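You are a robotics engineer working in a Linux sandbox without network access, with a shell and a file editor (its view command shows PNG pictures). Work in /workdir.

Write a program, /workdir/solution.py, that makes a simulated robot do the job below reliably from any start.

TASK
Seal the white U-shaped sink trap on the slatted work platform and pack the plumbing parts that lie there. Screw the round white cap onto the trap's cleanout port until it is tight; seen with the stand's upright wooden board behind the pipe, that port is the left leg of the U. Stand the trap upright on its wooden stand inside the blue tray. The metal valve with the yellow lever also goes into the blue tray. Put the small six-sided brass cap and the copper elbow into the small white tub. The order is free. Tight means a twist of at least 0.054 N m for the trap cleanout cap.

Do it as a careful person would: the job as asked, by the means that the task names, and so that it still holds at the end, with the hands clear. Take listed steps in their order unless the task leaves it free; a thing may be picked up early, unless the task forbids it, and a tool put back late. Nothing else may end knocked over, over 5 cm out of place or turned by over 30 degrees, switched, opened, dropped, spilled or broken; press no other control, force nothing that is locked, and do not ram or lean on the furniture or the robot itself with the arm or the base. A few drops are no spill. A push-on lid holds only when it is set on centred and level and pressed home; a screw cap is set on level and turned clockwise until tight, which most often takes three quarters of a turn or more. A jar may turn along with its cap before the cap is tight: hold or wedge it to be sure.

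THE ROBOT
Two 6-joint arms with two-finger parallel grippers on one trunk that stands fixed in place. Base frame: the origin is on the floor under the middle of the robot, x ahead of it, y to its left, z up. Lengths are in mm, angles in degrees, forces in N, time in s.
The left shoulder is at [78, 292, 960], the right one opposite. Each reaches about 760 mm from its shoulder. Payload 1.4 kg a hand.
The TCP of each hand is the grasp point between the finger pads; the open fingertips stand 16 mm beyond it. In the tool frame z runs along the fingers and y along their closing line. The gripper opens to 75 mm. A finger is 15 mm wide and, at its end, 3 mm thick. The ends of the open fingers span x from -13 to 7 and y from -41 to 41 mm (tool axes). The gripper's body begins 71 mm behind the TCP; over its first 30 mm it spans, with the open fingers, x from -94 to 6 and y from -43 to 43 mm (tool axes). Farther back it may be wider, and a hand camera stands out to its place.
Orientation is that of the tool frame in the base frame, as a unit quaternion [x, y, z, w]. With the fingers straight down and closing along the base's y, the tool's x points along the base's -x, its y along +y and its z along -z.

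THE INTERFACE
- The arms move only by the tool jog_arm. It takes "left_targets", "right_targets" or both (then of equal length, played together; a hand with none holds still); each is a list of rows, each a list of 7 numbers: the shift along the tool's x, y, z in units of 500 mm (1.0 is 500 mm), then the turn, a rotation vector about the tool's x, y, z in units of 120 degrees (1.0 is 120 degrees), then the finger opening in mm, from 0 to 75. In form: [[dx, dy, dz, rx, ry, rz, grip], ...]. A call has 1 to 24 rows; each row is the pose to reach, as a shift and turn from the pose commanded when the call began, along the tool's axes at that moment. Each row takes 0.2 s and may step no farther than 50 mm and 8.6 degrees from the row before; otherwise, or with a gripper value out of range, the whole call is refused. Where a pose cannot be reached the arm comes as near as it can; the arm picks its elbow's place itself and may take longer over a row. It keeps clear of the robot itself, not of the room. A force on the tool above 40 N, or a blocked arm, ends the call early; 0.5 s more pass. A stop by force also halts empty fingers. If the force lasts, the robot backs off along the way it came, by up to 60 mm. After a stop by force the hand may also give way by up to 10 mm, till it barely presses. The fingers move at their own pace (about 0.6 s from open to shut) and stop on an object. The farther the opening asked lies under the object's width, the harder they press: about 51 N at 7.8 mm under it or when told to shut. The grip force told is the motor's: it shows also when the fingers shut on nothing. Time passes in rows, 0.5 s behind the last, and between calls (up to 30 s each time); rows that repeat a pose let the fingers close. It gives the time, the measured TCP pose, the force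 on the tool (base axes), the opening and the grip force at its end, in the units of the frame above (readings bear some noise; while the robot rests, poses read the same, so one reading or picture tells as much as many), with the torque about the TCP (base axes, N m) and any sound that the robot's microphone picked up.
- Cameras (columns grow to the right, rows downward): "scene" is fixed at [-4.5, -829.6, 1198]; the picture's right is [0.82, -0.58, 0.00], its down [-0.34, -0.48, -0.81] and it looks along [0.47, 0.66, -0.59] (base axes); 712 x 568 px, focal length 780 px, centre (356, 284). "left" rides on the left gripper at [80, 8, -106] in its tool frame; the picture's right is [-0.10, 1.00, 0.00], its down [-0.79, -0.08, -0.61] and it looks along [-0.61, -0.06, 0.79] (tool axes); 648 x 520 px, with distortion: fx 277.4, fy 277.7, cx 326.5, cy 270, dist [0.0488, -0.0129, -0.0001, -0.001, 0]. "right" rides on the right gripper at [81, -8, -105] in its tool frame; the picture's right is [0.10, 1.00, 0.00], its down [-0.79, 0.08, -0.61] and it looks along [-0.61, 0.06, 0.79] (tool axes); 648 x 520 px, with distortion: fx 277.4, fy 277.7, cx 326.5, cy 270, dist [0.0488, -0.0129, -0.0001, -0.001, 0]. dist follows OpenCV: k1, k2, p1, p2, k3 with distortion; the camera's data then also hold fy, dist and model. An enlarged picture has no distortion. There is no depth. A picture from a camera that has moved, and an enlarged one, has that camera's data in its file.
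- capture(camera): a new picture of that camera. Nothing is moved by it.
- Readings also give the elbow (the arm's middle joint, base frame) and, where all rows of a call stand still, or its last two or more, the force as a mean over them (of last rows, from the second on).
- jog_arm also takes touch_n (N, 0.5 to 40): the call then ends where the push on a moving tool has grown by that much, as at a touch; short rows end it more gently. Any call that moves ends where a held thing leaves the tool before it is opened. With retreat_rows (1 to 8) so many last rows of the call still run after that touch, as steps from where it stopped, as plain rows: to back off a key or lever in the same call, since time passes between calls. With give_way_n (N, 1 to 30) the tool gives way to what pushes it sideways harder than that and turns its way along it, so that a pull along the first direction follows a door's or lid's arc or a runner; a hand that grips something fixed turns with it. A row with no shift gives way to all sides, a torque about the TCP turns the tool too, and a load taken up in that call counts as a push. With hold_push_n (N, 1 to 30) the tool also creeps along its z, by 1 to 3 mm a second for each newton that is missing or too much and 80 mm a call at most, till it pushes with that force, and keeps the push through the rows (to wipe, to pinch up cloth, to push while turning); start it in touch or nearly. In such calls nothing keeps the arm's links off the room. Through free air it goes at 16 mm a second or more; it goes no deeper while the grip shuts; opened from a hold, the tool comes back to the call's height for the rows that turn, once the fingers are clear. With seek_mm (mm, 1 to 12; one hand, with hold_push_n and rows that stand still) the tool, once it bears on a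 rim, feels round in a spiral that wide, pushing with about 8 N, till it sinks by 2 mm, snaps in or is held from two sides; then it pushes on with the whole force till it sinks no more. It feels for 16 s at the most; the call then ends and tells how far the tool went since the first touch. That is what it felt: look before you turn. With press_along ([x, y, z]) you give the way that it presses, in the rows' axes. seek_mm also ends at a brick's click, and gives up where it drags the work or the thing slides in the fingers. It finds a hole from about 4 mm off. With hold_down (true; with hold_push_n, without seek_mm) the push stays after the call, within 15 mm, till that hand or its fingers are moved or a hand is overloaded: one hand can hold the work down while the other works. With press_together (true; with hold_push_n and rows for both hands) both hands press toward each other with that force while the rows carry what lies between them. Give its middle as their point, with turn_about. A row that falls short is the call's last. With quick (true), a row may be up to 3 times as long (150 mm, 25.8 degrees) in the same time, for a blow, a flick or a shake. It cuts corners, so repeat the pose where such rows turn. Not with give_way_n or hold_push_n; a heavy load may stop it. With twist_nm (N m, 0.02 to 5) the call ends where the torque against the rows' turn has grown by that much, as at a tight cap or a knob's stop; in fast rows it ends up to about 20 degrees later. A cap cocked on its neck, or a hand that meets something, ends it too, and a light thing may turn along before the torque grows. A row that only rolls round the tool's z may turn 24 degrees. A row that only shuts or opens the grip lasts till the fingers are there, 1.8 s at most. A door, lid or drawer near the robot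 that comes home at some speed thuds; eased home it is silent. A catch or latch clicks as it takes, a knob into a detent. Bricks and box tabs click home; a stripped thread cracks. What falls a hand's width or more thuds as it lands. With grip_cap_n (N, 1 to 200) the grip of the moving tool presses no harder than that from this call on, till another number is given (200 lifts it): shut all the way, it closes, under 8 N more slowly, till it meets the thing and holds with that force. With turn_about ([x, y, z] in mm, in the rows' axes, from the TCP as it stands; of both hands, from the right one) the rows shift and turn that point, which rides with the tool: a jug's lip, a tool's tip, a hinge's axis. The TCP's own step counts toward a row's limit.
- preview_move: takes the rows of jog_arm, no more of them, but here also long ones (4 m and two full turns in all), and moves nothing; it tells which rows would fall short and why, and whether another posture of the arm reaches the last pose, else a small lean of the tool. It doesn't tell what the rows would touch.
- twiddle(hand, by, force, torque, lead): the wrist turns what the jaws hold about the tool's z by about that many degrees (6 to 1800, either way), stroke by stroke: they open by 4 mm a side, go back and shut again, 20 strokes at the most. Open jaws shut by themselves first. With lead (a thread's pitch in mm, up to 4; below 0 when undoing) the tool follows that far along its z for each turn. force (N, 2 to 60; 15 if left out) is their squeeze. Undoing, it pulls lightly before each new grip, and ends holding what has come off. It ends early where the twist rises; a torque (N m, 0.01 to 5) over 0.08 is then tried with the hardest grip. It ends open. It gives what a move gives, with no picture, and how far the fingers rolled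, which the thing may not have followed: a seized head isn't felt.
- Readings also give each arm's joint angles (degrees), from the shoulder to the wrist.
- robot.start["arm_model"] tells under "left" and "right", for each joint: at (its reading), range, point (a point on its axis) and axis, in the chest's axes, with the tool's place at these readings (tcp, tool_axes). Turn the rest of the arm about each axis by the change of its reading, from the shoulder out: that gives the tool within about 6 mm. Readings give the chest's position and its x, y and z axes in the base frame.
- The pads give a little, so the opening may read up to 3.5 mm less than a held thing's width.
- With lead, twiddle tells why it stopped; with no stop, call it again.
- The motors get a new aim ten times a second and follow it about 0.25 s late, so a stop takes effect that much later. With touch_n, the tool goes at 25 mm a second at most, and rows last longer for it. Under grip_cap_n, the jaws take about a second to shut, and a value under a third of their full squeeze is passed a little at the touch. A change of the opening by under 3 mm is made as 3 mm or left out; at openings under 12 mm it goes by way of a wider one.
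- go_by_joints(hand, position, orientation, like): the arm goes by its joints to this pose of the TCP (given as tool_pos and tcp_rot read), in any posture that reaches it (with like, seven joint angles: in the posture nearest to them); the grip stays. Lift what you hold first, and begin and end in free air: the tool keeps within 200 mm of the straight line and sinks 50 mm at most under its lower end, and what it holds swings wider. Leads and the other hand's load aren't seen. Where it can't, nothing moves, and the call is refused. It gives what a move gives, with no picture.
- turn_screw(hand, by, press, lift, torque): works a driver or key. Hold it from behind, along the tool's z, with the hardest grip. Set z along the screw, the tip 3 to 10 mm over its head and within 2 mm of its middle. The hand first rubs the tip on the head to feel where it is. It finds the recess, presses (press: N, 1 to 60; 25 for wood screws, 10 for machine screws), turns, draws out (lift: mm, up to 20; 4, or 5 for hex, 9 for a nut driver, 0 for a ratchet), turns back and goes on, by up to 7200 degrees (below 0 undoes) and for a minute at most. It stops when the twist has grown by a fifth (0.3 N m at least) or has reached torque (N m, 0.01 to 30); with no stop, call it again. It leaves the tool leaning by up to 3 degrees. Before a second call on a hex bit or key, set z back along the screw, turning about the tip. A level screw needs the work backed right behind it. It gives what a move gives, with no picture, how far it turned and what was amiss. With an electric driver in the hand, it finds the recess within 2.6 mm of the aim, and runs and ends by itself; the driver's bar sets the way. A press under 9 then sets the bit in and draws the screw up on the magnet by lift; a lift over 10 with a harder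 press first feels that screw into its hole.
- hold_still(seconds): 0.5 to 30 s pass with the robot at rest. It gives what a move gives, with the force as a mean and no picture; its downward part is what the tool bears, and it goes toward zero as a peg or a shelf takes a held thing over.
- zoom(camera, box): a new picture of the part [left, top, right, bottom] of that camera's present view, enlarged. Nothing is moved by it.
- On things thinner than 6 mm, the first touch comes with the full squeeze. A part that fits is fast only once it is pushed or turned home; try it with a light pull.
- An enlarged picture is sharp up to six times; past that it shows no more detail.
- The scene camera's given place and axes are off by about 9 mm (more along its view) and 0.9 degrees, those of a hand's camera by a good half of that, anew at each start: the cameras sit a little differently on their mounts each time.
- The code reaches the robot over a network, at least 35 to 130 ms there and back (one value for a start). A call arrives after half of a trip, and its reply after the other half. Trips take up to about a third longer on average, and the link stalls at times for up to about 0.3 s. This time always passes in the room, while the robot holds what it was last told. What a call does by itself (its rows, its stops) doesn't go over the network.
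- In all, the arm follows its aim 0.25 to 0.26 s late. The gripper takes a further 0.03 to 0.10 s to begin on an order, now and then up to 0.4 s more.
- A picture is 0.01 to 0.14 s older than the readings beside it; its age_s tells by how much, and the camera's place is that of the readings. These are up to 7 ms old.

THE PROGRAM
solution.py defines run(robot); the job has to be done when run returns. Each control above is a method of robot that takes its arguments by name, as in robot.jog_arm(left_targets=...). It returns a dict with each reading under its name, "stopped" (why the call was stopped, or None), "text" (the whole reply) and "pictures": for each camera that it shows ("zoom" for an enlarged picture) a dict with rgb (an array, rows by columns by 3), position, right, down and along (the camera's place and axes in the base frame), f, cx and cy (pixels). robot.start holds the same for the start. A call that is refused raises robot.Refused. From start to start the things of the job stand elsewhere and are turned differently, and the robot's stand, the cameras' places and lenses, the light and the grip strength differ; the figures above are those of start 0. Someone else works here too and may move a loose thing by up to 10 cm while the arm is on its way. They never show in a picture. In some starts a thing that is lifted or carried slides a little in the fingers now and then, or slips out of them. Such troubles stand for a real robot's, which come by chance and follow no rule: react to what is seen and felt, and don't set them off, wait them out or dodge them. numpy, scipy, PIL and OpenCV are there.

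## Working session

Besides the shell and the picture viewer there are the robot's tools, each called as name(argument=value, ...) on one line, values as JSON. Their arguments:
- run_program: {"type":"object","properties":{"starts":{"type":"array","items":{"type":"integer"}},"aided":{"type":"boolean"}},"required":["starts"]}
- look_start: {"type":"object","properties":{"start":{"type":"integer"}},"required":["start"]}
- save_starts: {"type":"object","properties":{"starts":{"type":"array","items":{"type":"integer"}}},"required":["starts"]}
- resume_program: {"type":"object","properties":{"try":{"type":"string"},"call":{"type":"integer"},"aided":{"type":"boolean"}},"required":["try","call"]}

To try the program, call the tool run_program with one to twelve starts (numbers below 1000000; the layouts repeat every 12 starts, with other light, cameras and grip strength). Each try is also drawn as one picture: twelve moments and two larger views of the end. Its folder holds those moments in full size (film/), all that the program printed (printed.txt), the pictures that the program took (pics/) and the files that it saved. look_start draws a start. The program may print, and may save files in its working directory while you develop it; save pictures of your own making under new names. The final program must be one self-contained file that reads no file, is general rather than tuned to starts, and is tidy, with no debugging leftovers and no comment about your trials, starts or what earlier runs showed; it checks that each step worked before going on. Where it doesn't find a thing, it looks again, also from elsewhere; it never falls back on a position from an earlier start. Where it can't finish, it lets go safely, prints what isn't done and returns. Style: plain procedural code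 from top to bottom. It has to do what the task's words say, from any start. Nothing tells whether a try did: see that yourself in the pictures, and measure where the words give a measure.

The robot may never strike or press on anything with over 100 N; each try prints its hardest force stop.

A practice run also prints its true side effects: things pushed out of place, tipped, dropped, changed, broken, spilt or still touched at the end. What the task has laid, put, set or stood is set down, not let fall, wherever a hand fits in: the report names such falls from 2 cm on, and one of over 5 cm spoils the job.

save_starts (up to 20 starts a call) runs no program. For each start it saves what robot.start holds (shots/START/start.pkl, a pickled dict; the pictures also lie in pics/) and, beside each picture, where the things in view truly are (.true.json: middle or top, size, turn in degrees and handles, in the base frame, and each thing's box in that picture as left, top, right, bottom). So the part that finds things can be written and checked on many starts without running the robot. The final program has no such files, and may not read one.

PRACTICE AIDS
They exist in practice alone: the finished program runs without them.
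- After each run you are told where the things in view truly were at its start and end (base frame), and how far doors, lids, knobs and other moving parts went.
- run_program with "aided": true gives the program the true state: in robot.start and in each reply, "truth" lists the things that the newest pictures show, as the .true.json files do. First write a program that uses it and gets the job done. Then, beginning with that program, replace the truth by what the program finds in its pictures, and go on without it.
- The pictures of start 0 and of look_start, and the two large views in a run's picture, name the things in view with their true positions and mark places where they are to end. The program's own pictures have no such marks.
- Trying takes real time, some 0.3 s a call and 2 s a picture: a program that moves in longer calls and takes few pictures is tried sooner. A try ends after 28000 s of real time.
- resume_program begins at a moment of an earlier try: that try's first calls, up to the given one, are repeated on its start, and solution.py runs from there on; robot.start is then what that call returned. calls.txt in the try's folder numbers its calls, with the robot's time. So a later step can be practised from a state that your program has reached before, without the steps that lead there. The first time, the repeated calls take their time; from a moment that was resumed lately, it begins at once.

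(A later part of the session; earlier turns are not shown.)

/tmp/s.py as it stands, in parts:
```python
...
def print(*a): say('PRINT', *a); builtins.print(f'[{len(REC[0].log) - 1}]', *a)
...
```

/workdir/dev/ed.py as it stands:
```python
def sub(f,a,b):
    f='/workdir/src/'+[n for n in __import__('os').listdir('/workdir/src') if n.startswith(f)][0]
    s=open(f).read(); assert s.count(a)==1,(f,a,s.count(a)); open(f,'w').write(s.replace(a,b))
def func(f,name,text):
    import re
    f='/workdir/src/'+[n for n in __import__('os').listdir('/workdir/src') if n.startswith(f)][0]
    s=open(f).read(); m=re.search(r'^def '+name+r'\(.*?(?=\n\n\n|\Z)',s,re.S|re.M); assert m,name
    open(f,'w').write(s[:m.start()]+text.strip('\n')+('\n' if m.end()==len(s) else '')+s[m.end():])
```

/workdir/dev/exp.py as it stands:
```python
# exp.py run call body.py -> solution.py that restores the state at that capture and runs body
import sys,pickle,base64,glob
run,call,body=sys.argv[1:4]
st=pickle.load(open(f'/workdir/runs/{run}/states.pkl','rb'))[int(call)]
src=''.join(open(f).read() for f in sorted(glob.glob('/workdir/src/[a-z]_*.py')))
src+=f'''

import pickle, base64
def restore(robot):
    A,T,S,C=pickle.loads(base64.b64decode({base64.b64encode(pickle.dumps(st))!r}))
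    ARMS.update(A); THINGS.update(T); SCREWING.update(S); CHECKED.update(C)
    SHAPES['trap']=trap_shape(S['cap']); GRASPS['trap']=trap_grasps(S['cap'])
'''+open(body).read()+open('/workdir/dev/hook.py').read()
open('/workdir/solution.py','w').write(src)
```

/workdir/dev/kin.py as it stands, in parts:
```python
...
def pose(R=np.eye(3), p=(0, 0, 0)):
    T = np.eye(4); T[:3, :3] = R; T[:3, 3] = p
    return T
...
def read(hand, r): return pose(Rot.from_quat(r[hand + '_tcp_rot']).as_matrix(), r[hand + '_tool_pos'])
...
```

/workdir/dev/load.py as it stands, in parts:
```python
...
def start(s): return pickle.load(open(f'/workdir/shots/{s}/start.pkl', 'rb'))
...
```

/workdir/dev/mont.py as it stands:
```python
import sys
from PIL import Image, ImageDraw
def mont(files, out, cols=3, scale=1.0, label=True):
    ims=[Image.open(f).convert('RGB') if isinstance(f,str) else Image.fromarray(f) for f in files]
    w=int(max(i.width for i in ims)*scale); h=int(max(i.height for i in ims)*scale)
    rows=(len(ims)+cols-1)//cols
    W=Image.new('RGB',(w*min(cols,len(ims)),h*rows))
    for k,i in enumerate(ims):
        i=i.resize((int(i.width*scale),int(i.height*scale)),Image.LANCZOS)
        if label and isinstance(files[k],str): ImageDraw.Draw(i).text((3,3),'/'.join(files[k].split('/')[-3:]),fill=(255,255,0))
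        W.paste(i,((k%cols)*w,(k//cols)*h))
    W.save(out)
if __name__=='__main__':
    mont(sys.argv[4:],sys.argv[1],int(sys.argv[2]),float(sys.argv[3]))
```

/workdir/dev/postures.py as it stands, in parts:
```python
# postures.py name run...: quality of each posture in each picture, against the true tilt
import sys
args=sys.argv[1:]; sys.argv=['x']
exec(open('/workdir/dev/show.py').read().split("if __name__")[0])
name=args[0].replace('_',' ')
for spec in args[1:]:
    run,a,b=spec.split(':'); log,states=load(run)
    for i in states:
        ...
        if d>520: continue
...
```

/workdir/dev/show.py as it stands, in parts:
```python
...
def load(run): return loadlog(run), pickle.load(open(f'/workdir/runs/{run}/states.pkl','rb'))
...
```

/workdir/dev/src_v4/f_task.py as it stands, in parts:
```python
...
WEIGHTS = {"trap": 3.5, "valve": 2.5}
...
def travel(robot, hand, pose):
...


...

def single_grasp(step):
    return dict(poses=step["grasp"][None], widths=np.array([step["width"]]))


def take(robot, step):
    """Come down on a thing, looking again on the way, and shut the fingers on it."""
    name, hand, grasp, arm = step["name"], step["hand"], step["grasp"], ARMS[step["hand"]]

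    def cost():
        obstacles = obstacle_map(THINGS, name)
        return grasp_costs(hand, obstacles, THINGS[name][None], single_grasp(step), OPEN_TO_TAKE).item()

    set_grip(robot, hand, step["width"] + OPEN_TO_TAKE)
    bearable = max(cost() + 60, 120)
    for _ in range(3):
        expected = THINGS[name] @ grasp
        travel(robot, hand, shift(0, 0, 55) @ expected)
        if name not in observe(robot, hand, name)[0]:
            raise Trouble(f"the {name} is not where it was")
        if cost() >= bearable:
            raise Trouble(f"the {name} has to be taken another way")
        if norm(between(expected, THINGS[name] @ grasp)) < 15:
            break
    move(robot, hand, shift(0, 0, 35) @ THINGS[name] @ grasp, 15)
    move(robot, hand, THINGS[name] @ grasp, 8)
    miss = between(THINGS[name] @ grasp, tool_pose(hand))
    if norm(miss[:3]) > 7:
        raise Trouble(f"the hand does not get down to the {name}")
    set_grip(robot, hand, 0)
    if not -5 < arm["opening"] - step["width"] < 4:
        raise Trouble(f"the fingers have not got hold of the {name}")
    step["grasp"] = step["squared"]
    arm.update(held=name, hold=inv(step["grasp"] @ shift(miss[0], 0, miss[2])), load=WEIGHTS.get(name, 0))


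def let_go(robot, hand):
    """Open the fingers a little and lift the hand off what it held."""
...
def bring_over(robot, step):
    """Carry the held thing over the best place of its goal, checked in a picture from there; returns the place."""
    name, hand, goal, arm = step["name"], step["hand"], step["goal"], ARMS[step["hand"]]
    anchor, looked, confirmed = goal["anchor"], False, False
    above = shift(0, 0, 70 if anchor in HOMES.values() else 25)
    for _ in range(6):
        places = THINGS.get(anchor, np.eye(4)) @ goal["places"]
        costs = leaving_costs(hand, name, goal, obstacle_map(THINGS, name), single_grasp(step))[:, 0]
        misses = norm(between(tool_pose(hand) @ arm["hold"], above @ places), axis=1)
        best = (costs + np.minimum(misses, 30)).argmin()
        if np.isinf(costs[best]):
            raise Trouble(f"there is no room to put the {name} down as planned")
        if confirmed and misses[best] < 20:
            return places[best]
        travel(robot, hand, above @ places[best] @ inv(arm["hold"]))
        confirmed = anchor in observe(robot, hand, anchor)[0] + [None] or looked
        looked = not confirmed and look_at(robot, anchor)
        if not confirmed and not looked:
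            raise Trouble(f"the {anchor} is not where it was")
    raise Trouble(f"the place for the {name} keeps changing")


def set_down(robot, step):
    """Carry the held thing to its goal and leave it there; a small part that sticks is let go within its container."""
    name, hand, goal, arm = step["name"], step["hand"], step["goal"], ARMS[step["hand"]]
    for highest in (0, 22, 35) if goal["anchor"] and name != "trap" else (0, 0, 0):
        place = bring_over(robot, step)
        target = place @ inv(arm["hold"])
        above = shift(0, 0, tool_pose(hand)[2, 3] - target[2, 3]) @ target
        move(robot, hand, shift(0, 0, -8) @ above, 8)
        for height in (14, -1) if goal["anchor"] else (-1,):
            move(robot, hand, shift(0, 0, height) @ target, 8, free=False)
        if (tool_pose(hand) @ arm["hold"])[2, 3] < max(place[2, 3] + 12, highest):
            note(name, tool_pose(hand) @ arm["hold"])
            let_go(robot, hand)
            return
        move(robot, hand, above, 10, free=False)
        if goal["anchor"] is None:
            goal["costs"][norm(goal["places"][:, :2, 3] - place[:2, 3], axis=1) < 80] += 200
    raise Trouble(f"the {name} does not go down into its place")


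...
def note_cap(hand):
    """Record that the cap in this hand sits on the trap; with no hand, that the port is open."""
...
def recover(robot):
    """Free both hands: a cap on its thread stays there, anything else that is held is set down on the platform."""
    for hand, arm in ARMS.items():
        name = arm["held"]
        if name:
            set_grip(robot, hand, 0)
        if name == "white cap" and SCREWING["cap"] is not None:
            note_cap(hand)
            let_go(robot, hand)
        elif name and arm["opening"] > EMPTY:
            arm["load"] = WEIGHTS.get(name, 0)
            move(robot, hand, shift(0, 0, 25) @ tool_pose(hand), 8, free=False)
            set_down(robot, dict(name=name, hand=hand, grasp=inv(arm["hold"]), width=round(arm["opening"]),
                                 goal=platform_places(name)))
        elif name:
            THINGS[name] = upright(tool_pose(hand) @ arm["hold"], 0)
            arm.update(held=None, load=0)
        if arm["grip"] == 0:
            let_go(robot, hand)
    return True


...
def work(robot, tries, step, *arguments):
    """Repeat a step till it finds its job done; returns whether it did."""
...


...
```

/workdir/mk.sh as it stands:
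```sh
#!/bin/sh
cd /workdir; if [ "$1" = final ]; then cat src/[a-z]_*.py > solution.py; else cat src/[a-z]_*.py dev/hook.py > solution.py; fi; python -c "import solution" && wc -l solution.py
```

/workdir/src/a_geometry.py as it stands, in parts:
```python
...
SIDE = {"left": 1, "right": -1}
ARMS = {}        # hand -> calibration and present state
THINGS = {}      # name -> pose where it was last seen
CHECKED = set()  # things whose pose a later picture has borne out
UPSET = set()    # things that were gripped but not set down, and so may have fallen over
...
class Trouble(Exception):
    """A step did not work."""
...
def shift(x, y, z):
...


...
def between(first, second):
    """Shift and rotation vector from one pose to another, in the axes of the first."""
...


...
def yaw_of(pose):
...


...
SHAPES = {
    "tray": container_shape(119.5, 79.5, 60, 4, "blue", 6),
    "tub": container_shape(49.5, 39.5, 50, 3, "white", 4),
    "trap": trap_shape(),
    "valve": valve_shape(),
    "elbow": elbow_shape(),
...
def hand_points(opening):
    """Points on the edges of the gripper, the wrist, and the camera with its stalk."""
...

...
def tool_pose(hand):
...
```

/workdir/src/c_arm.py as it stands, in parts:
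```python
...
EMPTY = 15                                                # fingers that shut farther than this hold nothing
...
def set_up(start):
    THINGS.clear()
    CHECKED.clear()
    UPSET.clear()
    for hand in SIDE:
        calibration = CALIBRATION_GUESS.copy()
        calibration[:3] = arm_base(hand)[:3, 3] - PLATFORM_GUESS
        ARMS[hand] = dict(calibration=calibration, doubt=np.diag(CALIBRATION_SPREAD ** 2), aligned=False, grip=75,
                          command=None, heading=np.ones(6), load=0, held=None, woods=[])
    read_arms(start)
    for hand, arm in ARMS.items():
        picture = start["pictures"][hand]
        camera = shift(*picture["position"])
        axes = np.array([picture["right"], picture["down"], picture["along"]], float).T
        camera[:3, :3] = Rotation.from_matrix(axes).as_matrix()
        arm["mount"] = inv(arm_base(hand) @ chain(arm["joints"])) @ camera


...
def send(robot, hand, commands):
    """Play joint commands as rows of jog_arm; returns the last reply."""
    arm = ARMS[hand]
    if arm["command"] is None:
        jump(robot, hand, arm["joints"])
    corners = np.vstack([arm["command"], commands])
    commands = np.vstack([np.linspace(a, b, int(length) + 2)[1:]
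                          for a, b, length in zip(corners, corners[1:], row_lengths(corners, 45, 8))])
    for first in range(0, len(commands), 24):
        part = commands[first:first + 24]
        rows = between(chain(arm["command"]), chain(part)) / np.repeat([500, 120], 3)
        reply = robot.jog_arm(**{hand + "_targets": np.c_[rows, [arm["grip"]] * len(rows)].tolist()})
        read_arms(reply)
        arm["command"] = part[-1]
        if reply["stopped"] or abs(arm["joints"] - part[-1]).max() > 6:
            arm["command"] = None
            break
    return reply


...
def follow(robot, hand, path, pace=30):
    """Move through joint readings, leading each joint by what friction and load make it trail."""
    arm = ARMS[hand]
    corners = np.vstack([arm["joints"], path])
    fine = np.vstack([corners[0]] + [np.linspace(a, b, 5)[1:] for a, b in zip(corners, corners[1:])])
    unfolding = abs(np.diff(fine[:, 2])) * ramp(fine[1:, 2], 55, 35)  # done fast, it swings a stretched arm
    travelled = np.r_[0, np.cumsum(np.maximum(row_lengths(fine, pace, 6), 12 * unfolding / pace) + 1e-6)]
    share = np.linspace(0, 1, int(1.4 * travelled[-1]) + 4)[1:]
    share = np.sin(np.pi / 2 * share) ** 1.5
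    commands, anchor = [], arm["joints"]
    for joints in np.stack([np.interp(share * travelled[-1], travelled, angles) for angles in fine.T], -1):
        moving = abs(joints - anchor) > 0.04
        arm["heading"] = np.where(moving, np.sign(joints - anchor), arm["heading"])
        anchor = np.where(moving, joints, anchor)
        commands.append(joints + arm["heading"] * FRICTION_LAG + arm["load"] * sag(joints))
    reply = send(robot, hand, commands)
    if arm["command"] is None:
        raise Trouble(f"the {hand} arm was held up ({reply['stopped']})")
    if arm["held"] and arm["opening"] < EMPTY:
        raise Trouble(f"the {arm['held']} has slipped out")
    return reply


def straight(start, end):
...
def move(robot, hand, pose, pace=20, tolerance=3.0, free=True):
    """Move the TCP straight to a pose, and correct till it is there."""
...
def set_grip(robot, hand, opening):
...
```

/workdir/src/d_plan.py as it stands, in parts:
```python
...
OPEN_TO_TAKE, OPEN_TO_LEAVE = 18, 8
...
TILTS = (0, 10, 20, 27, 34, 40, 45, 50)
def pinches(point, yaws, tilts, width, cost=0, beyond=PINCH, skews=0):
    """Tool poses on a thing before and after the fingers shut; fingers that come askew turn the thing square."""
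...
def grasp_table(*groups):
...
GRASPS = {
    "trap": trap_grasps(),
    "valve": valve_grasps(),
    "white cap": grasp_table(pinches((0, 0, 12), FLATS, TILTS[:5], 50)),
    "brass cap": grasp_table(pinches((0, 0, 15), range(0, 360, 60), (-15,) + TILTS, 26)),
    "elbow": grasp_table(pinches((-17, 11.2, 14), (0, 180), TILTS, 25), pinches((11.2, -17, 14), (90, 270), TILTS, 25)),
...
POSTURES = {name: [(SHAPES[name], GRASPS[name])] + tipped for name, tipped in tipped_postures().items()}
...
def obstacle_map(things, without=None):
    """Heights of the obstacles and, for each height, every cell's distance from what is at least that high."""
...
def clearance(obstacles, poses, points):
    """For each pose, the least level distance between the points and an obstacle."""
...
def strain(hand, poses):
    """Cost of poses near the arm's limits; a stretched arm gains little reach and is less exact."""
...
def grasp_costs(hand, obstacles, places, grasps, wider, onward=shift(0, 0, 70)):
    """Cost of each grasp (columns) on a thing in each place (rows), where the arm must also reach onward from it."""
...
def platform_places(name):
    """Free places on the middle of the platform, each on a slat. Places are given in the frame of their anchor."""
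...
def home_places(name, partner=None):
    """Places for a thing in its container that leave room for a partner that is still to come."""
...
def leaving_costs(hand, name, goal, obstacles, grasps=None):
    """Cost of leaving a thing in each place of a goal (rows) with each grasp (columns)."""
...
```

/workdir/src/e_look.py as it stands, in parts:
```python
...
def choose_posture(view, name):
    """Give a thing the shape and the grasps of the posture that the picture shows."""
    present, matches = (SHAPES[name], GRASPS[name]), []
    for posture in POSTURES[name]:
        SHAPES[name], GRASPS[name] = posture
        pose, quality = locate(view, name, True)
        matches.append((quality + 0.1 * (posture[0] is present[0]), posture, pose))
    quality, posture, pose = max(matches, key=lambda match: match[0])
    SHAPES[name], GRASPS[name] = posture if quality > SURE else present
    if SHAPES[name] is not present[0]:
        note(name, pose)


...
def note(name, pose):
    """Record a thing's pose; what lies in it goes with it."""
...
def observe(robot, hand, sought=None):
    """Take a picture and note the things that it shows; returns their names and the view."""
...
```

```bash
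cd /workdir; cat > /tmp/e.py <<'EOF'
exec(open('/workdir/dev/ed.py').read())
func('f','single_grasp','''
def single_grasp(pose, width):
    return dict(poses=pose[None], widths=np.array([width]))
''')
func('f','take','''
def take(robot, step):
    """Come down on a thing, looking again on the way, and shut the fingers on it."""
    name, hand, grasp, width = (step[key] for key in ("name", "hand", "grasp", "width"))
    arm, shape = ARMS[hand], SHAPES[name]

    def cost():
        obstacles = obstacle_map(THINGS, name)
        return grasp_costs(hand, obstacles, THINGS[name][None], single_grasp(grasp, width), OPEN_TO_TAKE).item()

    set_grip(robot, hand, width + OPEN_TO_TAKE)
    bearable = max(cost() + 60, 120)
    for _ in range(3):
        expected = THINGS[name] @ grasp
        travel(robot, hand, shift(0, 0, 55) @ expected)
        if name not in observe(robot, hand, name)[0]:
            raise Trouble(f"the {name} is not where it was")
        if cost() >= bearable or SHAPES[name] is not shape:
            raise Trouble(f"the {name} has to be taken another way")
        if norm(between(expected, THINGS[name] @ grasp)) < 15:
            break
    move(robot, hand, shift(0, 0, 35) @ THINGS[name] @ grasp, 15)
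    move(robot, hand, THINGS[name] @ grasp, 8)
    miss = between(THINGS[name] @ grasp, tool_pose(hand))
    if norm(miss[:3]) > 7:
        raise Trouble(f"the hand does not get down to the {name}")
    UPSET.add(name)
    set_grip(robot, hand, 0)
    if not -5 < arm["opening"] - width < 4:
        raise Trouble(f"the fingers have not got hold of the {name}")
    arm.update(held=name, hold=inv(step["squared"] @ shift(miss[0], 0, miss[2])), load=WEIGHTS.get(name, 0))
''')
sub('f','''        costs = leaving_costs(hand, name, goal, obstacle_map(THINGS, name), single_grasp(step))[:, 0]
''','''        grasp = single_grasp(inv(arm["hold"]), step["width"])
        costs = leaving_costs(hand, name, goal, obstacle_map(THINGS, name), grasp)[:, 0]
''')
sub('f','''            note(name, tool_pose(hand) @ arm["hold"])
            let_go(robot, hand)
''','''            note(name, tool_pose(hand) @ arm["hold"])
            UPSET.discard(name)
            let_go(robot, hand)
''')
sub('f','''            set_down(robot, dict(name=name, hand=hand, grasp=inv(arm["hold"]), width=round(arm["opening"]),
                                 goal=platform_places(name)))
''','''            set_down(robot, dict(name=name, hand=hand, width=round(arm["opening"]), goal=platform_places(name)))
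''')
sub('c','''    UPSET.clear()
''','''    UPSET.clear()
    for name, postures in POSTURES.items():
        SHAPES[name], GRASPS[name] = postures[0]
''')
sub('c','''    if arm["command"] is None:
        raise Trouble(f"the {hand} arm was held up ({reply['stopped']})")
    if arm["held"] and arm["opening"] < EMPTY:
        raise Trouble(f"the {arm['held']} has slipped out")
''','''    if arm["held"] and arm["opening"] < EMPTY:
        raise Trouble(f"the {arm['held']} has slipped out")
    if arm["command"] is None:
        raise Trouble(f"the {hand} arm was stopped ({reply['stopped']})")
''')
EOF
python /tmp/e.py; ./mk.sh; (python dev/postures.py valve 026_start4:33:107 025_start57:130:170 2>&1 | cut -c1-200 | head -50)
```

```text
1722 solution.py
026 4 37 d360 tilt 105 yaw 160 | 0.45 (147,118,0.1;-13) | 0.99 (150,120,-0.0;163) | 0.76 (150,120,-0.1;-17)
026 4 43 d401 tilt 105 yaw 160 | 0.41 (142,152,-0.1;45) | 0.97 (145,110,-0.1;-27) | 0.94 (144,107,-0.1;147)
026 4 50 d369 tilt 105 yaw 160 | 0.46 (151,120,-0.1;-7) | 0.78 (144,118,-0.0;-3) | 0.72 (141,107,0.1;150)
026 4 57 d442 tilt 105 yaw 160 | 0.44 (147,114,-0.1;158) | 0.99 (149,117,-0.0;163) | 0.56 (147,114,-0.2;158)
026 4 59 d348 tilt 105 yaw 160 | 0.19 (152,114,0.1;161) | 1.05 (150,120,-0.3;163) | 0.64 (149,116,-0.3;158)
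026 4 62 d345 tilt 105 yaw 160 | 0.47 (147,110,-0.1;160) | 1.01 (149,112,-0.0;164) | 0.74 (149,112,-0.1;-16)
026 4 64 d416 tilt 105 yaw 160 | 0.41 (145,120,-0.0;169) | 0.90 (149,120,-0.2;165) | 0.66 (147,119,-0.1;161)
025 57 130 d301 tilt 105 yaw 137 | 0.67 (15,-200,-0.1;-42) | 1.00 (14,-199,0.0;139) | 0.80 (14,-199,0.0;-40)
025 57 132 d291 tilt 105 yaw 137 | 0.79 (12,-200,0.1;138) | 0.70 (13,-199,-0.0;136) | 0.69 (14,-198,-0.0;-44)
025 57 135 d300 tilt 105 yaw 137 | 0.71 (14,-198,-0.3;-47) | 0.92 (14,-200,-0.2;137) | 0.72 (15,-199,-0.1;-40)
025 57 141 d228 tilt 105 yaw 137 | 0.46 (13,-196,0.0;136) | 1.28 (13,-195,-0.3;137) | 1.32 (13,-195,-0.0;-43)
025 57 147 d202 tilt 105 yaw 137 | 0.33 (19,-166,-0.2;-160) | 0.91 (13,-196,-0.3;137) | 0.79 (13,-196,-0.4;-44)
```

```bash
cd /workdir; (timeout 550 python dev/postures.py valve 028_start60:0:110 028_start62:0:110  2>&1 | cut -c1-200 | awk '{print $1,$2,$3,$4,$6,$10,$13,$16}' | head -50) & (timeout 550 python dev/postures.py valve 028_start65:0:110 028_start69:0:110  2>&1 | cut -c1-200 | awk '{print $1,$2,$3,$4,$6,$10,$13,$16}' | head -50 > /tmp/o2); wait; cat /tmp/o2
```

```text
028 60 17 d397 0 1.06 0.54 0.57
028 60 22 d302 0 1.00 0.96 0.50
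028 60 29 d221 0 0.66 0.46 0.44
028 60 44 d348 0 0.71 0.44 0.46
028 60 62 d356 0 1.08 0.58 0.80
028 60 66 d178 0 1.20 0.60 0.63
028 60 79 d305 0 1.11 0.46 0.57
028 60 87 d180 0 1.07 0.57 0.67
028 62 17 d385 0 1.14 0.58 0.44
028 62 23 d234 0 1.17 0.84 0.94
028 62 72 d199 0 0.97 0.54 0.55
028 62 97 d292 0 0.95 0.73 0.50
028 65 15 d433 0 1.24 0.93 0.71
028 65 17 d384 0 1.22 0.58 0.62
028 65 23 d243 0 1.27 1.03 1.16
028 65 25 d239 0 1.30 1.31 1.26
028 65 27 d229 0 1.32 1.20 1.25
028 65 34 d265 0 1.15 0.94 0.92
028 65 46 d348 0 1.05 0.61 0.37
028 65 51 d292 0 1.07 1.28 1.28
028 65 78 d168 0 1.12 0.46 0.48
028 65 96 d304 0 0.93 0.56 0.39
028 69 15 d413 0 1.16 0.44 0.39
028 69 17 d389 0 1.14 0.58 0.54
028 69 33 d351 0 1.16 0.50 0.50
028 69 38 d256 0 1.05 0.73 0.94
028 69 46 d261 0 1.13 0.68 0.65
028 69 54 d303 0 1.23 0.77 0.76
028 69 58 d257 0 1.18 0.35 0.54
028 69 65 d195 0 1.39 0.87 0.85
028 69 82 d199 0 0.99 0.50 0.45
028 69 94 d313 0 1.33 0.75 0.71
028 69 105 d299 0 1.26 0.59 0.64
```

```bash
cd /workdir; cat > /tmp/e.py <<'EOF'
exec(open('/workdir/dev/ed.py').read())
sub('e','matches.append((quality + 0.1 * (posture[0] is present[0]), posture, pose))','matches.append((min(quality, 1.1) + 0.1 * (posture[0] is present[0]), posture, pose))')
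EOF
python /tmp/e.py; ./mk.sh; sed -n 1,200p runs/028_start61/notes.txt | grep -n -A12 "TAKE brass" | head -40 | cut -c1-200; echo; grep -B6 -A8 "^\[3[3-7] " runs/026_start4/notes.txt | cut -c1-200 | head -30; cat dev/p2.py
```

```text
1722 solution.py
5:[18 40s] TAKE brass cap left w 26 tilt 20 cost 248 -> tub
6-[23 62s] look l (-50,189,76;60)  brass cap | tray=0.69 trap=0.92 white=0.93 valve=1.16 brass=1.13(-103,236,0;7)
7-[25 65s] look l (-102,237,77;67)  brass cap | trap=0.99 white=0.88 valve=1.31 brass=1.17(-103,237,0;5)
8-[28 70s] held 25.2 53.8 [-0.6  0.   1.4]
9-[31 78s] EXTRA {'stopped': 'stopped in row 21 (left hand): the held thing left the tool; the commanded pose is now the measured one', 'stopped in row 21 (left hand)': 'the held thing left the tool; 
10-[31 78s] PRINT Trouble: the left arm was held up (stopped in row 21 (left hand): the held thing left the tool; the commanded pose is now the measured one)
11-[33 80s] LET GO None  0.0
12-[38 89s] look l (-35,407,200;180)  elbow | tub=1.04 valve=1.04 elbow=1.13(-36,411,-0;100) brass=0.96(-7,279,0;13)
13-[40 92s] look l (-9,281,199;151)  brass cap | trap=0.93 tub=1.03 white=0.93 valve=0.97 brass=0.84(-8,276,0;19)
14:[40 92s] TAKE brass cap left w 26 tilt 10 cost 260 -> tub
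15-[44 110s] look l (-9,279,78;79)  brass cap | tub=0.85 white=0.95 valve=1.23 brass=0.60(-9,278,-0;-4)
16-[46 114s] look l (-11,279,77;56)  brass cap | trap=0.95 tub=0.80 white?=0.33 valve=1.09 elbow=0.90 brass=0.75(-10,281,-0;27)
17-[46 114s] PRINT Trouble: the brass cap has to be taken another way
18-[49 120s] look l (-35,410,199;90)  elbow | tub=1.03 valve=1.13 elbow=1.25(-36,409,0;100) brass=0.86
19-[49 120s] TAKE elbow left w 25 tilt 40 cost 284 -> tub
20-[53 136s] look l (-46,396,74;100)  elbow | tub=0.86 white?=0.50 valve?=0.56 elbow=1.24(-36,409,1;100) brass=0.80
21-[56 142s] held 23.5 53.8 [0.8 0.  0.1]
22-[62 155s] look l (92,315,90;-129)  tub | tub=0.92(91,304,1;141)
23-[62 155s] place (80,312,4;-129) (14,0,3;90)
24-[65 162s] LET GO elbow (80,313,5;-129) 23.5
25-[70 171s] look l (80,311,199;-150)  elbow | tub=1.03 elbow=1.21(80,317,0;-126)
26:[70 171s] TAKE brass cap left w 26 tilt 34 cost 143 -> tub
27-[74 180s] look l (-6,266,76;-85)  brass cap | tub=0.89 brass=0.74(-9,281,-0;-1)
28-[74 180s] PRINT Trouble: the brass cap has to be taken another way
29-[77 186s] look l (81,312,199;-90)  elbow | tub=1.05 elbow=1.30(78,316,0;-129) brass=0.88
30:[77 186s] TAKE brass cap left w 26 tilt 20 cost 193 -> None
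31-[82 200s] look l (-11,286,77;120)  brass cap | tub=0.98 white=0.87 valve=1.09 brass=0.79(-9,271,0;3)
32-[85 206s] PRINT Trouble: the fingers have not got hold of the brass cap
33-[85 206s] LET GO None  33.8
34-[90 215s] look l (79,312,200;90)  elbow | tub=1.03 white=0.96 valve=0.95 elbow=1.61(79,311,2;-128) brass=0.81
35:[90 215s] TAKE brass cap left w 26 tilt 40 cost 223 -> None
36-[94 225s] look l (-17,278,77;152)  brass cap | trap=0.92 tub=0.96 white=0.88 valve=1.08 brass=0.80(-7,273,0;16)
37-[96 227s] look l (-13,277,74;136)  brass cap | trap=0.97 tub=0.96 white=0.91 valve=1.13 brass=0.72(-8,277,0;15)
38-[99 233s] PRINT Trouble: the fingers have not got hold of the brass cap
39-[99 233s] LET GO None  34.0
40-[104 243s] look l (78,260,198;-180)  elbow | tub=1.00 valve=1.22 elbow=1.21(81,312,0;-125)
41-[106 247s] look l (-10,276,199;-150)  brass cap | tub=1.06 valve=1.03 elbow=1.04 brass=0.73(-9,277,0;18)
42:[106 247s] TAKE brass cap left w 26 tilt 50 cost 213 -> None
43-[110 257s] look l (-14,281,75;137)  brass cap | trap=0.85 tub=0.93 white=0.91 valve=1.07 brass=0.69(-8,273,0;18)
44-[113 263s] PRINT Trouble: the fingers have not got hold of the brass cap

[23 52s] PRINT Trouble: no arm can take the valve to its place
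[25 58s] look l (35,118,200;90)  valve | trap=1.02 white=1.01 valve=1.18(136,113,-0;179) brass=1.08
[25 58s] TAKE valve left w 50 tilt 63 cost 12 -> None
[29 67s] look l (114,122,107;90) NOT-ALIGNED valve | trap=0.87 valve=1.31(138,115,-0;-180)
[32 73s] PRINT Trouble: the fingers have not got hold of the valve
[32 73s] LET GO None  0.0
[37 84s] look l (-3,6,199;150)  trap | tray=0.95 trap=1.02(-3,-45,0;-102) valve?=0.45
[37 84s] TAKE trap right w 42 tilt 40 cost 2 -> None
[43 101s] look r (-8,-41,178;-147)  trap | trap=1.01(-3,-44,1;-102) white=1.05 valve?=0.41(142,152,-0;45) brass=1.07
[47 108s] held 41.7 57.8 [0.9 0.  0.8]
[50 112s] look r (-4,-22,146;-158)   | white=0.93 valve?=0.46(151,120,-0;-7) brass=1.07
[50 112s] place (0,-28,0;-112) (0,-28,0;-112)
[52 116s] LET GO trap (0,-27,-0;-112) 41.7
[57 125s] look r (-50,-27,199;-150)  trap | trap=0.98(1,-26,1;-112) white=1.03 valve?=0.44 brass=1.03
[57 125s] PRINT LEAN trap 42 lean 0 cost 2 released (0,-27,0;-112) seen (1,-26,0;-112) ([499.0, -101.0, 565.0], -102.0, 0) ([503.0, -82.0, 565.0], -112.0, 0)
[59 130s] look r (-12,62,198;-90)  valve | white=0.93 brass=1.08
# offline planner on random layouts: p2.py first last [v]
exec(open('/workdir/dev/load.py').read())
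LAY=[truth(s) for s in range(12)]
REACH={'valve':635,'tray':580,'tub':570,'trap':560,'elbow':560,'brass cap':560,'white cap':500}
def layout(seed):
    rng=np.random.default_rng(seed); pc=np.array([rng.choice([453,503,553]),rng.choice([-1,-51,-101])]); th={}
    for n in ('tray','trap','tub','valve','white cap','elbow','brass cap'):
        for _ in range(999):
            tr,q=LAY[rng.integers(12)]
            if n not in tr: continue
            p=tr[n][:2,3]+q[:2]+rng.uniform(-50,50,2); P=shift(*(p-pc),0)@turn('z',rng.uniform(-180,180)); f=apply(P,footprint(n))
            if abs(f[:,0]).max()>166 or abs(f[:,1]).max()>495 or norm([p[0]-78,abs(p[1])-292])>REACH[n] or p[0]<300: continue
            if not th or clearance(obstacle_map(th),P[None],footprint(n))[0]>(25 if n!='tray' else 0): th[n]=P; break
        else: return layout(seed+100000)
    return th,pc
def tilt_of(G): return round(np.degrees(np.arccos(np.clip(-G[2,2],-1,1))))
OUT=[]
def check(*a): pass
def carry_out(robot,step):
    n,h,goal=step['name'],step['hand'],step['goal']
    if np.isinf(step['cost']): OUT.append(f'{n} IMPOSSIBLE'); raise Trouble()
    c=leaving_costs(h,n,goal,obstacle_map(THINGS,n),single_grasp(step))[:,0]; pl=goal['places'][c.argmin()]
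    OUT.append(f"{n[:5]}:{h[0]}{step['cost']:.0f}t{tilt_of(step['grasp'])}"+('>' if goal['anchor'] is None else f"f{pl[2,3]-3:.0f}" if goal['anchor']!='trap' and pl[2,3]>3 else ''))
    THINGS[n]=THINGS.get(goal['anchor'],np.eye(4))@pl
    if goal['anchor']=='trap':
        OUT.append(f"screw{screwing_cost(THINGS['trap'][None])[0]:.0f}")
        del THINGS[n]; cap=shift(PORT_X,0,PORT_Z)@turn('z',10); SHAPES['trap']=trap_shape(cap); GRASPS['trap']=trap_grasps(cap); SCREWING.update(cap=cap,tight=True)
    elif pl[2,3]>3: THINGS[n]=upright(THINGS[n],3)
def prepare(seed):
    set_up(S0); note_cap(None); th,pc=layout(seed) if seed>=12 else (LAY[seed][0],LAY[seed][1][:2]); THINGS.update(th)
    for h in SIDE: ARMS[h]['calibration'][:3]=arm_base(h)[:3,3]-[pc[0],pc[1],500]
    return th,pc
S0=start(0)
if __name__=='__main__':
  for seed in (range(int(sys.argv[1]),int(sys.argv[2])) if sys.argv[1]!='l' else map(int,sys.argv[2:])):
    th,pc=prepare(seed); OUT.clear(); t0=time.time(); small='elbow','brass cap'; bad=False
    for k,job in enumerate(2*((pack_step,small,small),(pack_step,['valve'],['trap']),(seal_step,),(pack_step,['trap'],['valve']))):
        if k==4: bad=False
        try:
            if not any(job[0](None,*job[1:]) for _ in range(6)): OUT.append('LOOP'); bad=True
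        except Trouble: bad=True
    print(seed,'BAD' if bad else '',*OUT,f'{time.time()-t0:.0f}s',flush=True)
    if bad: print('    ',{n:(*(P[:2,3]+pc).round().astype(int).tolist(),round(yaw_of(P))) for n,P in th.items()},pc)
```

```bash
cd /workdir; sed -i 's/single_grasp(step))/single_grasp(step["grasp"],step["width"]))/' dev/p2.py; cat > /tmp/body.py <<'EOF'
def run(robot):
    restore(robot)
    p = robot.start['pictures']; p['right'] = p['left'] = p.get('left') or p.get('right')
    UPSET.add('brass cap')
    small = "elbow", "brass cap"
    print(work(robot, 10, pack_step, small, small))
    work(robot, 3, withdraw)
EOF
python dev/exp.py 028_start61 38 /tmp/body.py; sed -n 36,41p runs/028_start61/calls.txt | cut -c1-100
```

```text
36 86.2 s jog_arm
37 88.6 s jog_arm
38 88.7 s capture
39 92.5 s jog_arm
40 92.5 s capture
41 103.6 s jog_arm
```

resume_program(try="028_start61", call=38, aided=true)

```text
start 61: the program ran to its end; ended at 191 s after 44 calls; force stops 0; side effects: none; picture: runs/030_start61/film.png
truly, at the start (base frame, mm): sink trap middle [541.0, -108.0, 565.0], turned -69.0 degrees; parts tray top [583.0, -265.0, 503.0], turned -178.0 degrees; brass test cap middle [452.0, 134.0, 510.0], turned -178.0 degrees; small white tub middle [594.0, 250.0, 525.0], turned 141.0 degrees; copper elbow middle [469.0, 357.0, 513.0], turned -169.0 degrees; ball valve middle [565.0, 50.0, 522.0], turned 56.0 degrees; parts tray middle [583.0, -265.0, 530.0], turned -178.0 degrees; ball valve lever middle [573.0, 62.0, 548.0], turned to 0.0 degrees (shut 90.0, open 0.0); trap cleanout cap middle [420.0, 30.0, 509.0], turned 0.0 degrees; work platform middle [503.0, -51.0, 460.0], turned 90.0 degrees
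truly, at the end (base frame, mm): sink trap middle [541.0, -108.0, 565.0], turned -69.0 degrees; parts tray top [583.0, -265.0, 503.0], turned -178.0 degrees; brass test cap middle [615.0, 223.0, 517.0], turned 36.0 degrees; small white tub middle [594.0, 250.0, 525.0], turned 141.0 degrees; copper elbow middle [584.0, 264.0, 516.0], turned -39.0 degrees; ball valve middle [565.0, 50.0, 522.0], turned 56.0 degrees; parts tray middle [583.0, -265.0, 530.0], turned -178.0 degrees
truly, parts that move: ball valve lever turns from 90 (shut) to 0 (open) degrees: 0 at the start, 0 to 0 on the way, 0 at the end; work platform far legs turns from 0 (shut) to 104 (open) degrees: -0 at the start, -0 to -0 on the way, -0 at the end; inner pantry tall left door turns from 0 (shut) to 95 (open) degrees: 0 at the start, 0 to 0 on the way, 0 at the end; inner pantry tall right door turns from 0 (shut) to 95 (open) degrees: 0 at the start, 0 to 0 on the way, 0 at the end
[43] True
turned 0 tight False real 134 cpu 23
```

```bash
cd /workdir; cut -c1-180 runs/030_start61/notes.txt; cat > /tmp/body.py <<'EOF'
def run(robot):
    restore(robot)
    p = robot.start['pictures']; p['right'] = p['left'] = p.get('left') or p.get('right')
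    UPSET.add('valve'); CHECKED.clear()
    print(work(robot, 7, pack_step, ['valve'], ['trap']))
    work(robot, 3, withdraw)
EOF
python dev/exp.py 026_start4 37 /tmp/body.py
```

```text
[1 0s] look l (-35,407,200;180)  elbow | brass=0.97(-7,279,0;14) tub=1.04 valve=1.05 elbow=1.14(-36,411,-0;101)
[3 94s] look l (-8,280,199;150)  brass cap | brass=1.13(-9,278,0;161) trap=0.93 tub=1.04 white=0.96 valve=0.97
[3 94s] TAKE brass cap left w 28 tilt 40 cost 265 -> tub
[7 112s] look l (-16,281,75;161)  brass cap | brass=1.10(-9,279,-0;-18) trap=0.97 tub=0.95 valve=1.10
[10 118s] held 28.6 54.0 [ 1.5 -0.   0.2]
[14 124s] look l (104,286,96;139)  tub | trap=0.91 tub=0.79(90,302,0;140) valve=1.06
[14 124s] place (110,281,20;140) (-29,3,19;0)
[18 131s] LET GO brass cap (107,282,16;141) 28.6
[23 140s] look l (107,283,199;180)  brass cap | tub=1.00 valve=1.24 brass=0.92(113,274,0;130)
[23 140s] TAKE elbow left w 25 tilt 40 cost 75 -> tub
[27 151s] look l (-43,398,73;100)  elbow | tub=0.87 valve?=0.54 elbow=1.27(-36,409,1;100)
[30 157s] held 23.5 53.8 [0.1 0.  0.4]
[35 170s] look l (95,314,109;-129)  tub | tub=0.88(90,303,0;141) brass=1.03
[35 170s] place (81,313,11;-129) (14,-3,11;90)
[38 177s] LET GO elbow (80,315,9;-129) 23.5
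[43 186s] look l (78,313,197;-150)  elbow | tub=1.04 elbow=1.28(83,319,0;-129) brass=0.92
[43 186s] PRINT True
```

resume_program(try="026_start4", call=37, aided=true)

```text
start 4: the program ran to its end; ended at 259 s after 33 calls; force stops 0; side effects: none; picture: runs/031_start4/film.png
truly, at the start (base frame, mm): sink trap middle [499.0, -101.0, 565.0], turned -102.0 degrees; parts tray top [425.0, -307.0, 503.0], turned 3.0 degrees; brass test cap middle [508.0, 75.0, 510.0], turned 35.0 degrees; small white tub middle [556.0, 376.0, 525.0], turned -149.0 degrees; copper elbow middle [443.0, 380.0, 512.0], turned 140.0 degrees; ball valve middle [639.0, 58.0, 522.0], turned 179.0 degrees; parts tray middle [425.0, -307.0, 530.0], turned 3.0 degrees; trap cleanout cap middle [420.0, 30.0, 509.0], turned 0.0 degrees; ball valve lever middle [624.0, 58.0, 548.0], turned to -0.0 degrees (shut 90.0, open 0.0); work platform middle [503.0, -51.0, 460.0], turned 90.0 degrees
truly, at the end (base frame, mm): sink trap middle [499.0, -101.0, 565.0], turned -102.0 degrees; parts tray top [425.0, -307.0, 503.0], turned 3.0 degrees; brass test cap middle [508.0, 75.0, 510.0], turned 35.0 degrees; small white tub middle [556.0, 376.0, 525.0], turned -149.0 degrees; copper elbow middle [443.0, 380.0, 512.0], turned 140.0 degrees; ball valve middle [653.0, 57.0, 516.0], turned 160.0 degrees; parts tray middle [425.0, -307.0, 530.0], turned 3.0 degrees
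truly, parts that move: ball valve lever turns from 90 (shut) to 0 (open) degrees: -0 at the start, -0 to -0 on the way, 0 at the end; inner pantry tall right door turns from 0 (shut) to 95 (open) degrees: 0 at the start, 0 to 0 on the way, 0 at the end
[4] Trouble: no arm can take the valve to its place
[9] Trouble: no arm can take the valve to its place
[13] Trouble: no arm can take the valve to its place
[18] Trouble: no arm can take the valve to its place
[22] Trouble: no arm can take the valve to its place
[26] Trouble: no arm can take the valve to its place
[30] Trouble: no arm can take the valve to its place
[30] False
turned 0 tight False real 254 cpu 101
```

```bash
cd /workdir; head -4 runs/031_start4/notes.txt | cut -c1-180; python dev/exp.py 025_start57 130 /tmp/body.py; grep -B5 -A3 "^\[130 " runs/025_start57/notes.txt | cut -c1-160
```

```text
[2 87s] look l (84,165,195;180)  valve | valve=0.97(148,122,-0;158)
[4 95s] look l (-174,-151,200;120)  tray | tray=1.04(-77,-251,-0;3) trap=0.93
[4 95s] PRINT Trouble: no arm can take the valve to its place
[6 112s] look l (93,174,195;179)  valve | valve=0.91(149,122,-0;158)
[111 205s] TAKE valve right w 35 tilt 50 cost 23 -> None
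[115 216s] look r (17,146,75;-165)  valve | trap=1.05 tub=0.87 valve=1.00(22,152,-1;-157)
[118 222s] held 33.0 57.3 [ 0.9  0.  -0.7]
[123 233s] look r (42,-164,46;135)   | tray=1.05
[123 233s] place (49,-168,0;135) (49,-168,0;135)
[130 244s] look r (-4,-168,198;121)  valve | tray=0.99 valve?=0.67(15,-200,-0;-42)
[132 249s] look r (52,-217,200;180)  valve | trap?=0.58 valve?=0.79(12,-200,0;138)
[135 257s] look r (47,-216,199;60)  valve | tray=0.96 white=1.01 valve?=0.71(14,-198,-0;-47)
[135 257s] PRINT DROP valve 81 tilt 105 z 516.0 found False
```

resume_program(try="025_start57", call=130, aided=true)

```text
start 57: the program ran to its end; ended at 341 s after 9 calls; force stops 0; side effects: slip nut was dropped, not set down; picture: runs/032_start57/film.png
truly, at the start (base frame, mm): sink trap middle [550.0, -98.0, 565.0], turned 65.0 degrees; parts tray top [428.0, -443.0, 503.0], turned 73.0 degrees; brass test cap middle [412.0, 53.0, 510.0], turned 144.0 degrees; small white tub middle [488.0, 199.0, 525.0], turned 89.0 degrees; copper elbow middle [406.0, 175.0, 512.0], turned -5.0 degrees; ball valve middle [489.0, 100.0, 522.0], turned -176.0 degrees; parts tray middle [428.0, -443.0, 530.0], turned 73.0 degrees; ball valve lever middle [474.0, 99.0, 548.0], turned to 0.0 degrees (shut 90.0, open 0.0); trap cleanout cap middle [420.0, -20.0, 509.0], turned 0.0 degrees; work platform middle [503.0, -101.0, 460.0], turned 90.0 degrees
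truly, at the end (base frame, mm): sink trap middle [550.0, -98.0, 565.0], turned 65.0 degrees; parts tray top [427.0, -445.0, 503.0], turned 73.0 degrees; brass test cap middle [401.0, 43.0, 513.0], turned -47.0 degrees; small white tub middle [488.0, 199.0, 525.0], turned 89.0 degrees; copper elbow middle [406.0, 175.0, 512.0], turned -5.0 degrees; ball valve middle [512.0, -315.0, 516.0], turned 137.0 degrees; parts tray middle [427.0, -445.0, 530.0], turned 73.0 degrees; trap cleanout cap middle [406.0, -244.0, 509.0], turned 21.0 degrees; ball valve lever middle [485.0, -323.0, 509.0], turned to 0.0 degrees (shut 90.0, open 0.0)
truly, parts that move: ball valve lever turns from 90 (shut) to 0 (open) degrees: 0 at the start, 0 to 0 on the way, 0 at the end; outer pantry tall left door turns from 0 (shut) to 95 (open) degrees: 0 at the start, 0 to 0 on the way, 0 at the end
[1] Trouble: no arm can take the valve to its place
[3] Trouble: no arm can take the valve to its place
[4] Trouble: no arm can take the valve to its place
[5] Trouble: no arm can take the valve to its place
[6] Trouble: no arm can take the valve to its place
[7] Trouble: no arm can take the valve to its place
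[8] Trouble: no arm can take the valve to its place
[8] False
turned 0 tight False real 219 cpu 91
```

```bash
cd /workdir; cut -c1-180 runs/032_start57/notes.txt | head -5; cat dev/load.py | head -30; cat > /tmp/t.py <<'EOF'
exec(open('/workdir/dev/load.py').read())
import pickle
for run in ('032_start57','031_start4'):
    st=pickle.load(open(f'/workdir/runs/{run}/states.pkl','rb')); A,T,S,C=st[max(st)]
    ARMS.update(A); THINGS.clear(); THINGS.update(T); note_cap(None); THINGS.update(T)
    print({n:(p[:2,3].round(),round(yaw_of(p))) for n,p in T.items()})
    for k in (1,2):
        SHAPES['valve'],GRASPS['valve']=POSTURES['valve'][k]
        ob=obstacle_map(THINGS,'valve')
        for h in SIDE:
            c=grasp_costs(h,ob,THINGS['valve'][None],GRASPS['valve'],OPEN_TO_TAKE)[0]; print(k,h,np.isfinite(c).sum(),c.min(), np.isfinite(strain(h,THINGS['valve']@GRASPS['valve']['poses'])).sum())
        g=home_places('valve','trap'); print(len(g['costs']), [leaving_costs(h,'valve',g,ob).min(initial=np.inf) for h in SIDE])
        g=home_places('valve'); print(len(g['costs']), [leaving_costs(h,'valve',g,ob).min(initial=np.inf) for h in SIDE])
EOF
python /tmp/t.py
```

```text
[1 0s] look r (-4,-168,199;121)  valve | valve=1.03(13,-199,-0;138) tray=0.99
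[1 0s] PRINT Trouble: no arm can take the valve to its place
[3 260s] look r (11,-150,197;120)  valve | valve=0.97(13,-197,-0;138) tray=1.08
[3 260s] PRINT Trouble: no arm can take the valve to its place
[4 260s] look r (12,-150,197;120)  valve | valve=0.92(13,-198,-0;137) tray=1.03
import glob, pickle, json, sys, time
for f in sorted(glob.glob('/workdir/src/[a-z]_*.py')): exec(compile(open(f).read(), f, 'exec'))
np.set_printoptions(precision=2, suppress=True, linewidth=200)
TN = {'tray': 'parts tray', 'tub': 'small white tub', 'trap': 'sink trap', 'valve': 'ball valve', 'elbow': 'copper elbow', 'white cap': 'trap cleanout cap', 'brass cap': 'brass test cap'}
def start(s): return pickle.load(open(f'/workdir/shots/{s}/start.pkl', 'rb'))
def truth(s):
    seen = {}
    for c in ('scene', 'left', 'right'):
        for t in json.load(open(f'/workdir/shots/{s}/pics/000_{c}.true.json'))['things']:
            if 'centre' in t and 'size' in t: seen.setdefault(t['name'], t)
    pc = seen['work platform']['centre']
    return {n: shift(seen[t]['centre'][0] - pc[0], seen[t]['centre'][1] - pc[1], 0) @ turn('z', seen[t]['yaw'] - 90 * (n == 'elbow')) for n, t in TN.items() if t in seen}, pc
def rgbof(view): return np.clip(np.exp(view['tone']) - 4, 0, 255).astype(np.uint8)
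def overlay(view, things, s=1.0, slats=False, mask=True):
    im = rgbof(view).astype(np.float32)
    if mask: im[..., 0] += 40 * (view['clear'] < 0.5)
    im = cv2.resize(np.clip(im, 0, 255).astype(np.uint8), None, fx=s, fy=s, interpolation=cv2.INTER_CUBIC)
    L = [(inv(view['camera']) @ T, outline(SHAPES[n], (inv(T) @ view['camera'])[:3, 3])[0], (255, 0, 0)) for n, T in things]
    if slats: L += [(inv(view['camera']), slat_edges(view['camera'][0,3])[0], (0, 255, 0))]
    for T, P, col in L:
        for u, v in (project(view, T, P) + .5) * s - .5:
            if abs(u) < 5000 and abs(v) < 5000: cv2.circle(im, (int(u * 16), int(v * 16)), 8, col, -1, cv2.LINE_AA, 4)
    return im
sys.path.insert(0, '/workdir/dev')
from mont import mont
{'tray': (array([ -74., -330.]), 73), 'trap': (array([49., 18.]), 65), 'tub': (array([-16., 314.]), 87), 'white cap': (array([ -96., -128.]), 22), 'valve': (array([  13., -199.]), 138), 'elbow': (array([-98., 288.]), -95), 'brass cap': (array([-101.,  161.]), 23)}
1 left 0 inf 0
1 right 0 inf 21
1050 [np.float64(inf), np.float64(61.826216654810324)]
2500 [np.float64(inf), np.float64(0.0)]
2 left 0 inf 0
2 right 0 inf 21
1023 [np.float64(inf), np.float64(67.95366763520248)]
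2500 [np.float64(inf), np.float64(0.0)]
{'tray': (array([ -76., -250.]), 3), 'trap': (array([ -3., -45.]), -102), 'tub': (array([ 53., 433.]), 33), 'white cap': (array([-83.,  87.]), 0), 'valve': (array([151., 121.]), 161), 'elbow': (array([-61., 437.]), 50), 'brass cap': (array([  4., 133.]), 34)}
1 left 0 inf 0
1 right 0 inf 0
1034 [np.float64(420.78270038584105), np.float64(59.99843287008656)]
2500 [np.float64(inf), np.float64(0.0)]
2 left 0 inf 0
2 right 0 inf 0
1008 [np.float64(416.9098179878783), np.float64(52.22552710176167)]
2500 [np.float64(inf), np.float64(0.0)]
```

```bash
cd /workdir; ls runs/032_start57/pics | head; cat > /tmp/t.py <<'EOF'
exec(open('/workdir/dev/load.py').read())
import pickle
run='032_start57'
st=pickle.load(open(f'/workdir/runs/{run}/states.pkl','rb')); A,T,S,C=st[max(st)]
ARMS.update(A); THINGS.clear(); THINGS.update(T); note_cap(None); THINGS.update(T)
SHAPES['valve'],GRASPS['valve']=POSTURES['valve'][1]
ob=obstacle_map(THINGS,'valve')
tools=THINGS['valve']@GRASPS['valve']['poses']
print(strain('right',tools)); print(clearance(ob,tools,hand_points(47)))
for x in (-33,-36,33):
  for yaws,tilts in (((0,180),TILTS),):
    g=grasp_table(pinches((x,0,17),yaws,tilts,29,15)); tools=THINGS['valve']@g['poses']; print(x,strain('right',tools), clearance(ob,tools,hand_points(47)))
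g=grasp_table(pinches((0,0,17),(0,180),TILTS,53,15)); tools=THINGS['valve']@g['poses']; print(strain('right',tools), clearance(ob,tools,hand_points(71)))
EOF
python /tmp/t.py
```

```text
160_right.json
160_right.png
161_right.json
161_right.png
165_right.json
165_right.png
166_right.json
166_right.png
168_right.json
168_right.png
[  inf   inf   inf   inf   inf   inf   inf   inf   inf 10.76  1.43  0.34  0.    0.    0.    0.     inf   inf   inf   inf   inf   inf   inf   inf   inf   inf   inf   inf   inf   inf   inf   inf   inf
   inf 10.14 11.3   2.24  1.03  1.18  0.    0.61  0.    0.33  0.    0.18  0.    0.1   0.  ]
[0. 0. 0. 0. 0. 0. 0. 0. 0. 0. 0. 0. 0. 0. 0. 0. 0. 0. 0. 0. 0. 0. 0. 0. 0. 0. 0. 0. 0. 0. 0. 0. 0. 0. 0. 0. 0. 0. 0. 0. 0. 0. 0. 0. 0. 0. 0. 0.]
-33 [  inf   inf   inf   inf   inf   inf   inf   inf   inf 10.76  1.43  0.34  0.    0.    0.    0.  ] [0. 0. 0. 0. 0. 0. 0. 0. 0. 0. 0. 0. 0. 0. 0. 0.]
-36 [  inf   inf   inf   inf   inf   inf   inf   inf   inf 16.93  1.59  0.43  0.    0.    0.    0.  ] [0. 0. 0. 0. 0. 0. 0. 0. 0. 0. 0. 0. 0. 0. 0. 0.]
33 [ inf  inf  inf  inf  inf  inf  inf  inf 3.25 0.48 0.   0.   0.   0.   0.   0.  ] [ 5.  2.  0.  0.  0.  0.  0.  0.  0.  0.  2.  4.  8. 10. 12. 14.]
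[  inf   inf   inf   inf   inf   inf   inf   inf 57.46  2.05  0.18  0.    0.    0.    0.    0.  ] [0. 0. 0. 0. 0. 0. 0. 0. 0. 0. 0. 0. 0. 0. 0. 0.]
```

```bash
cd /workdir; cp $(ls runs/032_start57/pics/*right.png | head -1) /tmp/v.png; python -c "
import cv2; im=cv2.imread('/tmp/v.png'); cv2.imwrite('/workdir/m.png',cv2.resize(im,None,fx=1.5,fy=1.5))"
```

```text
(no output)
```

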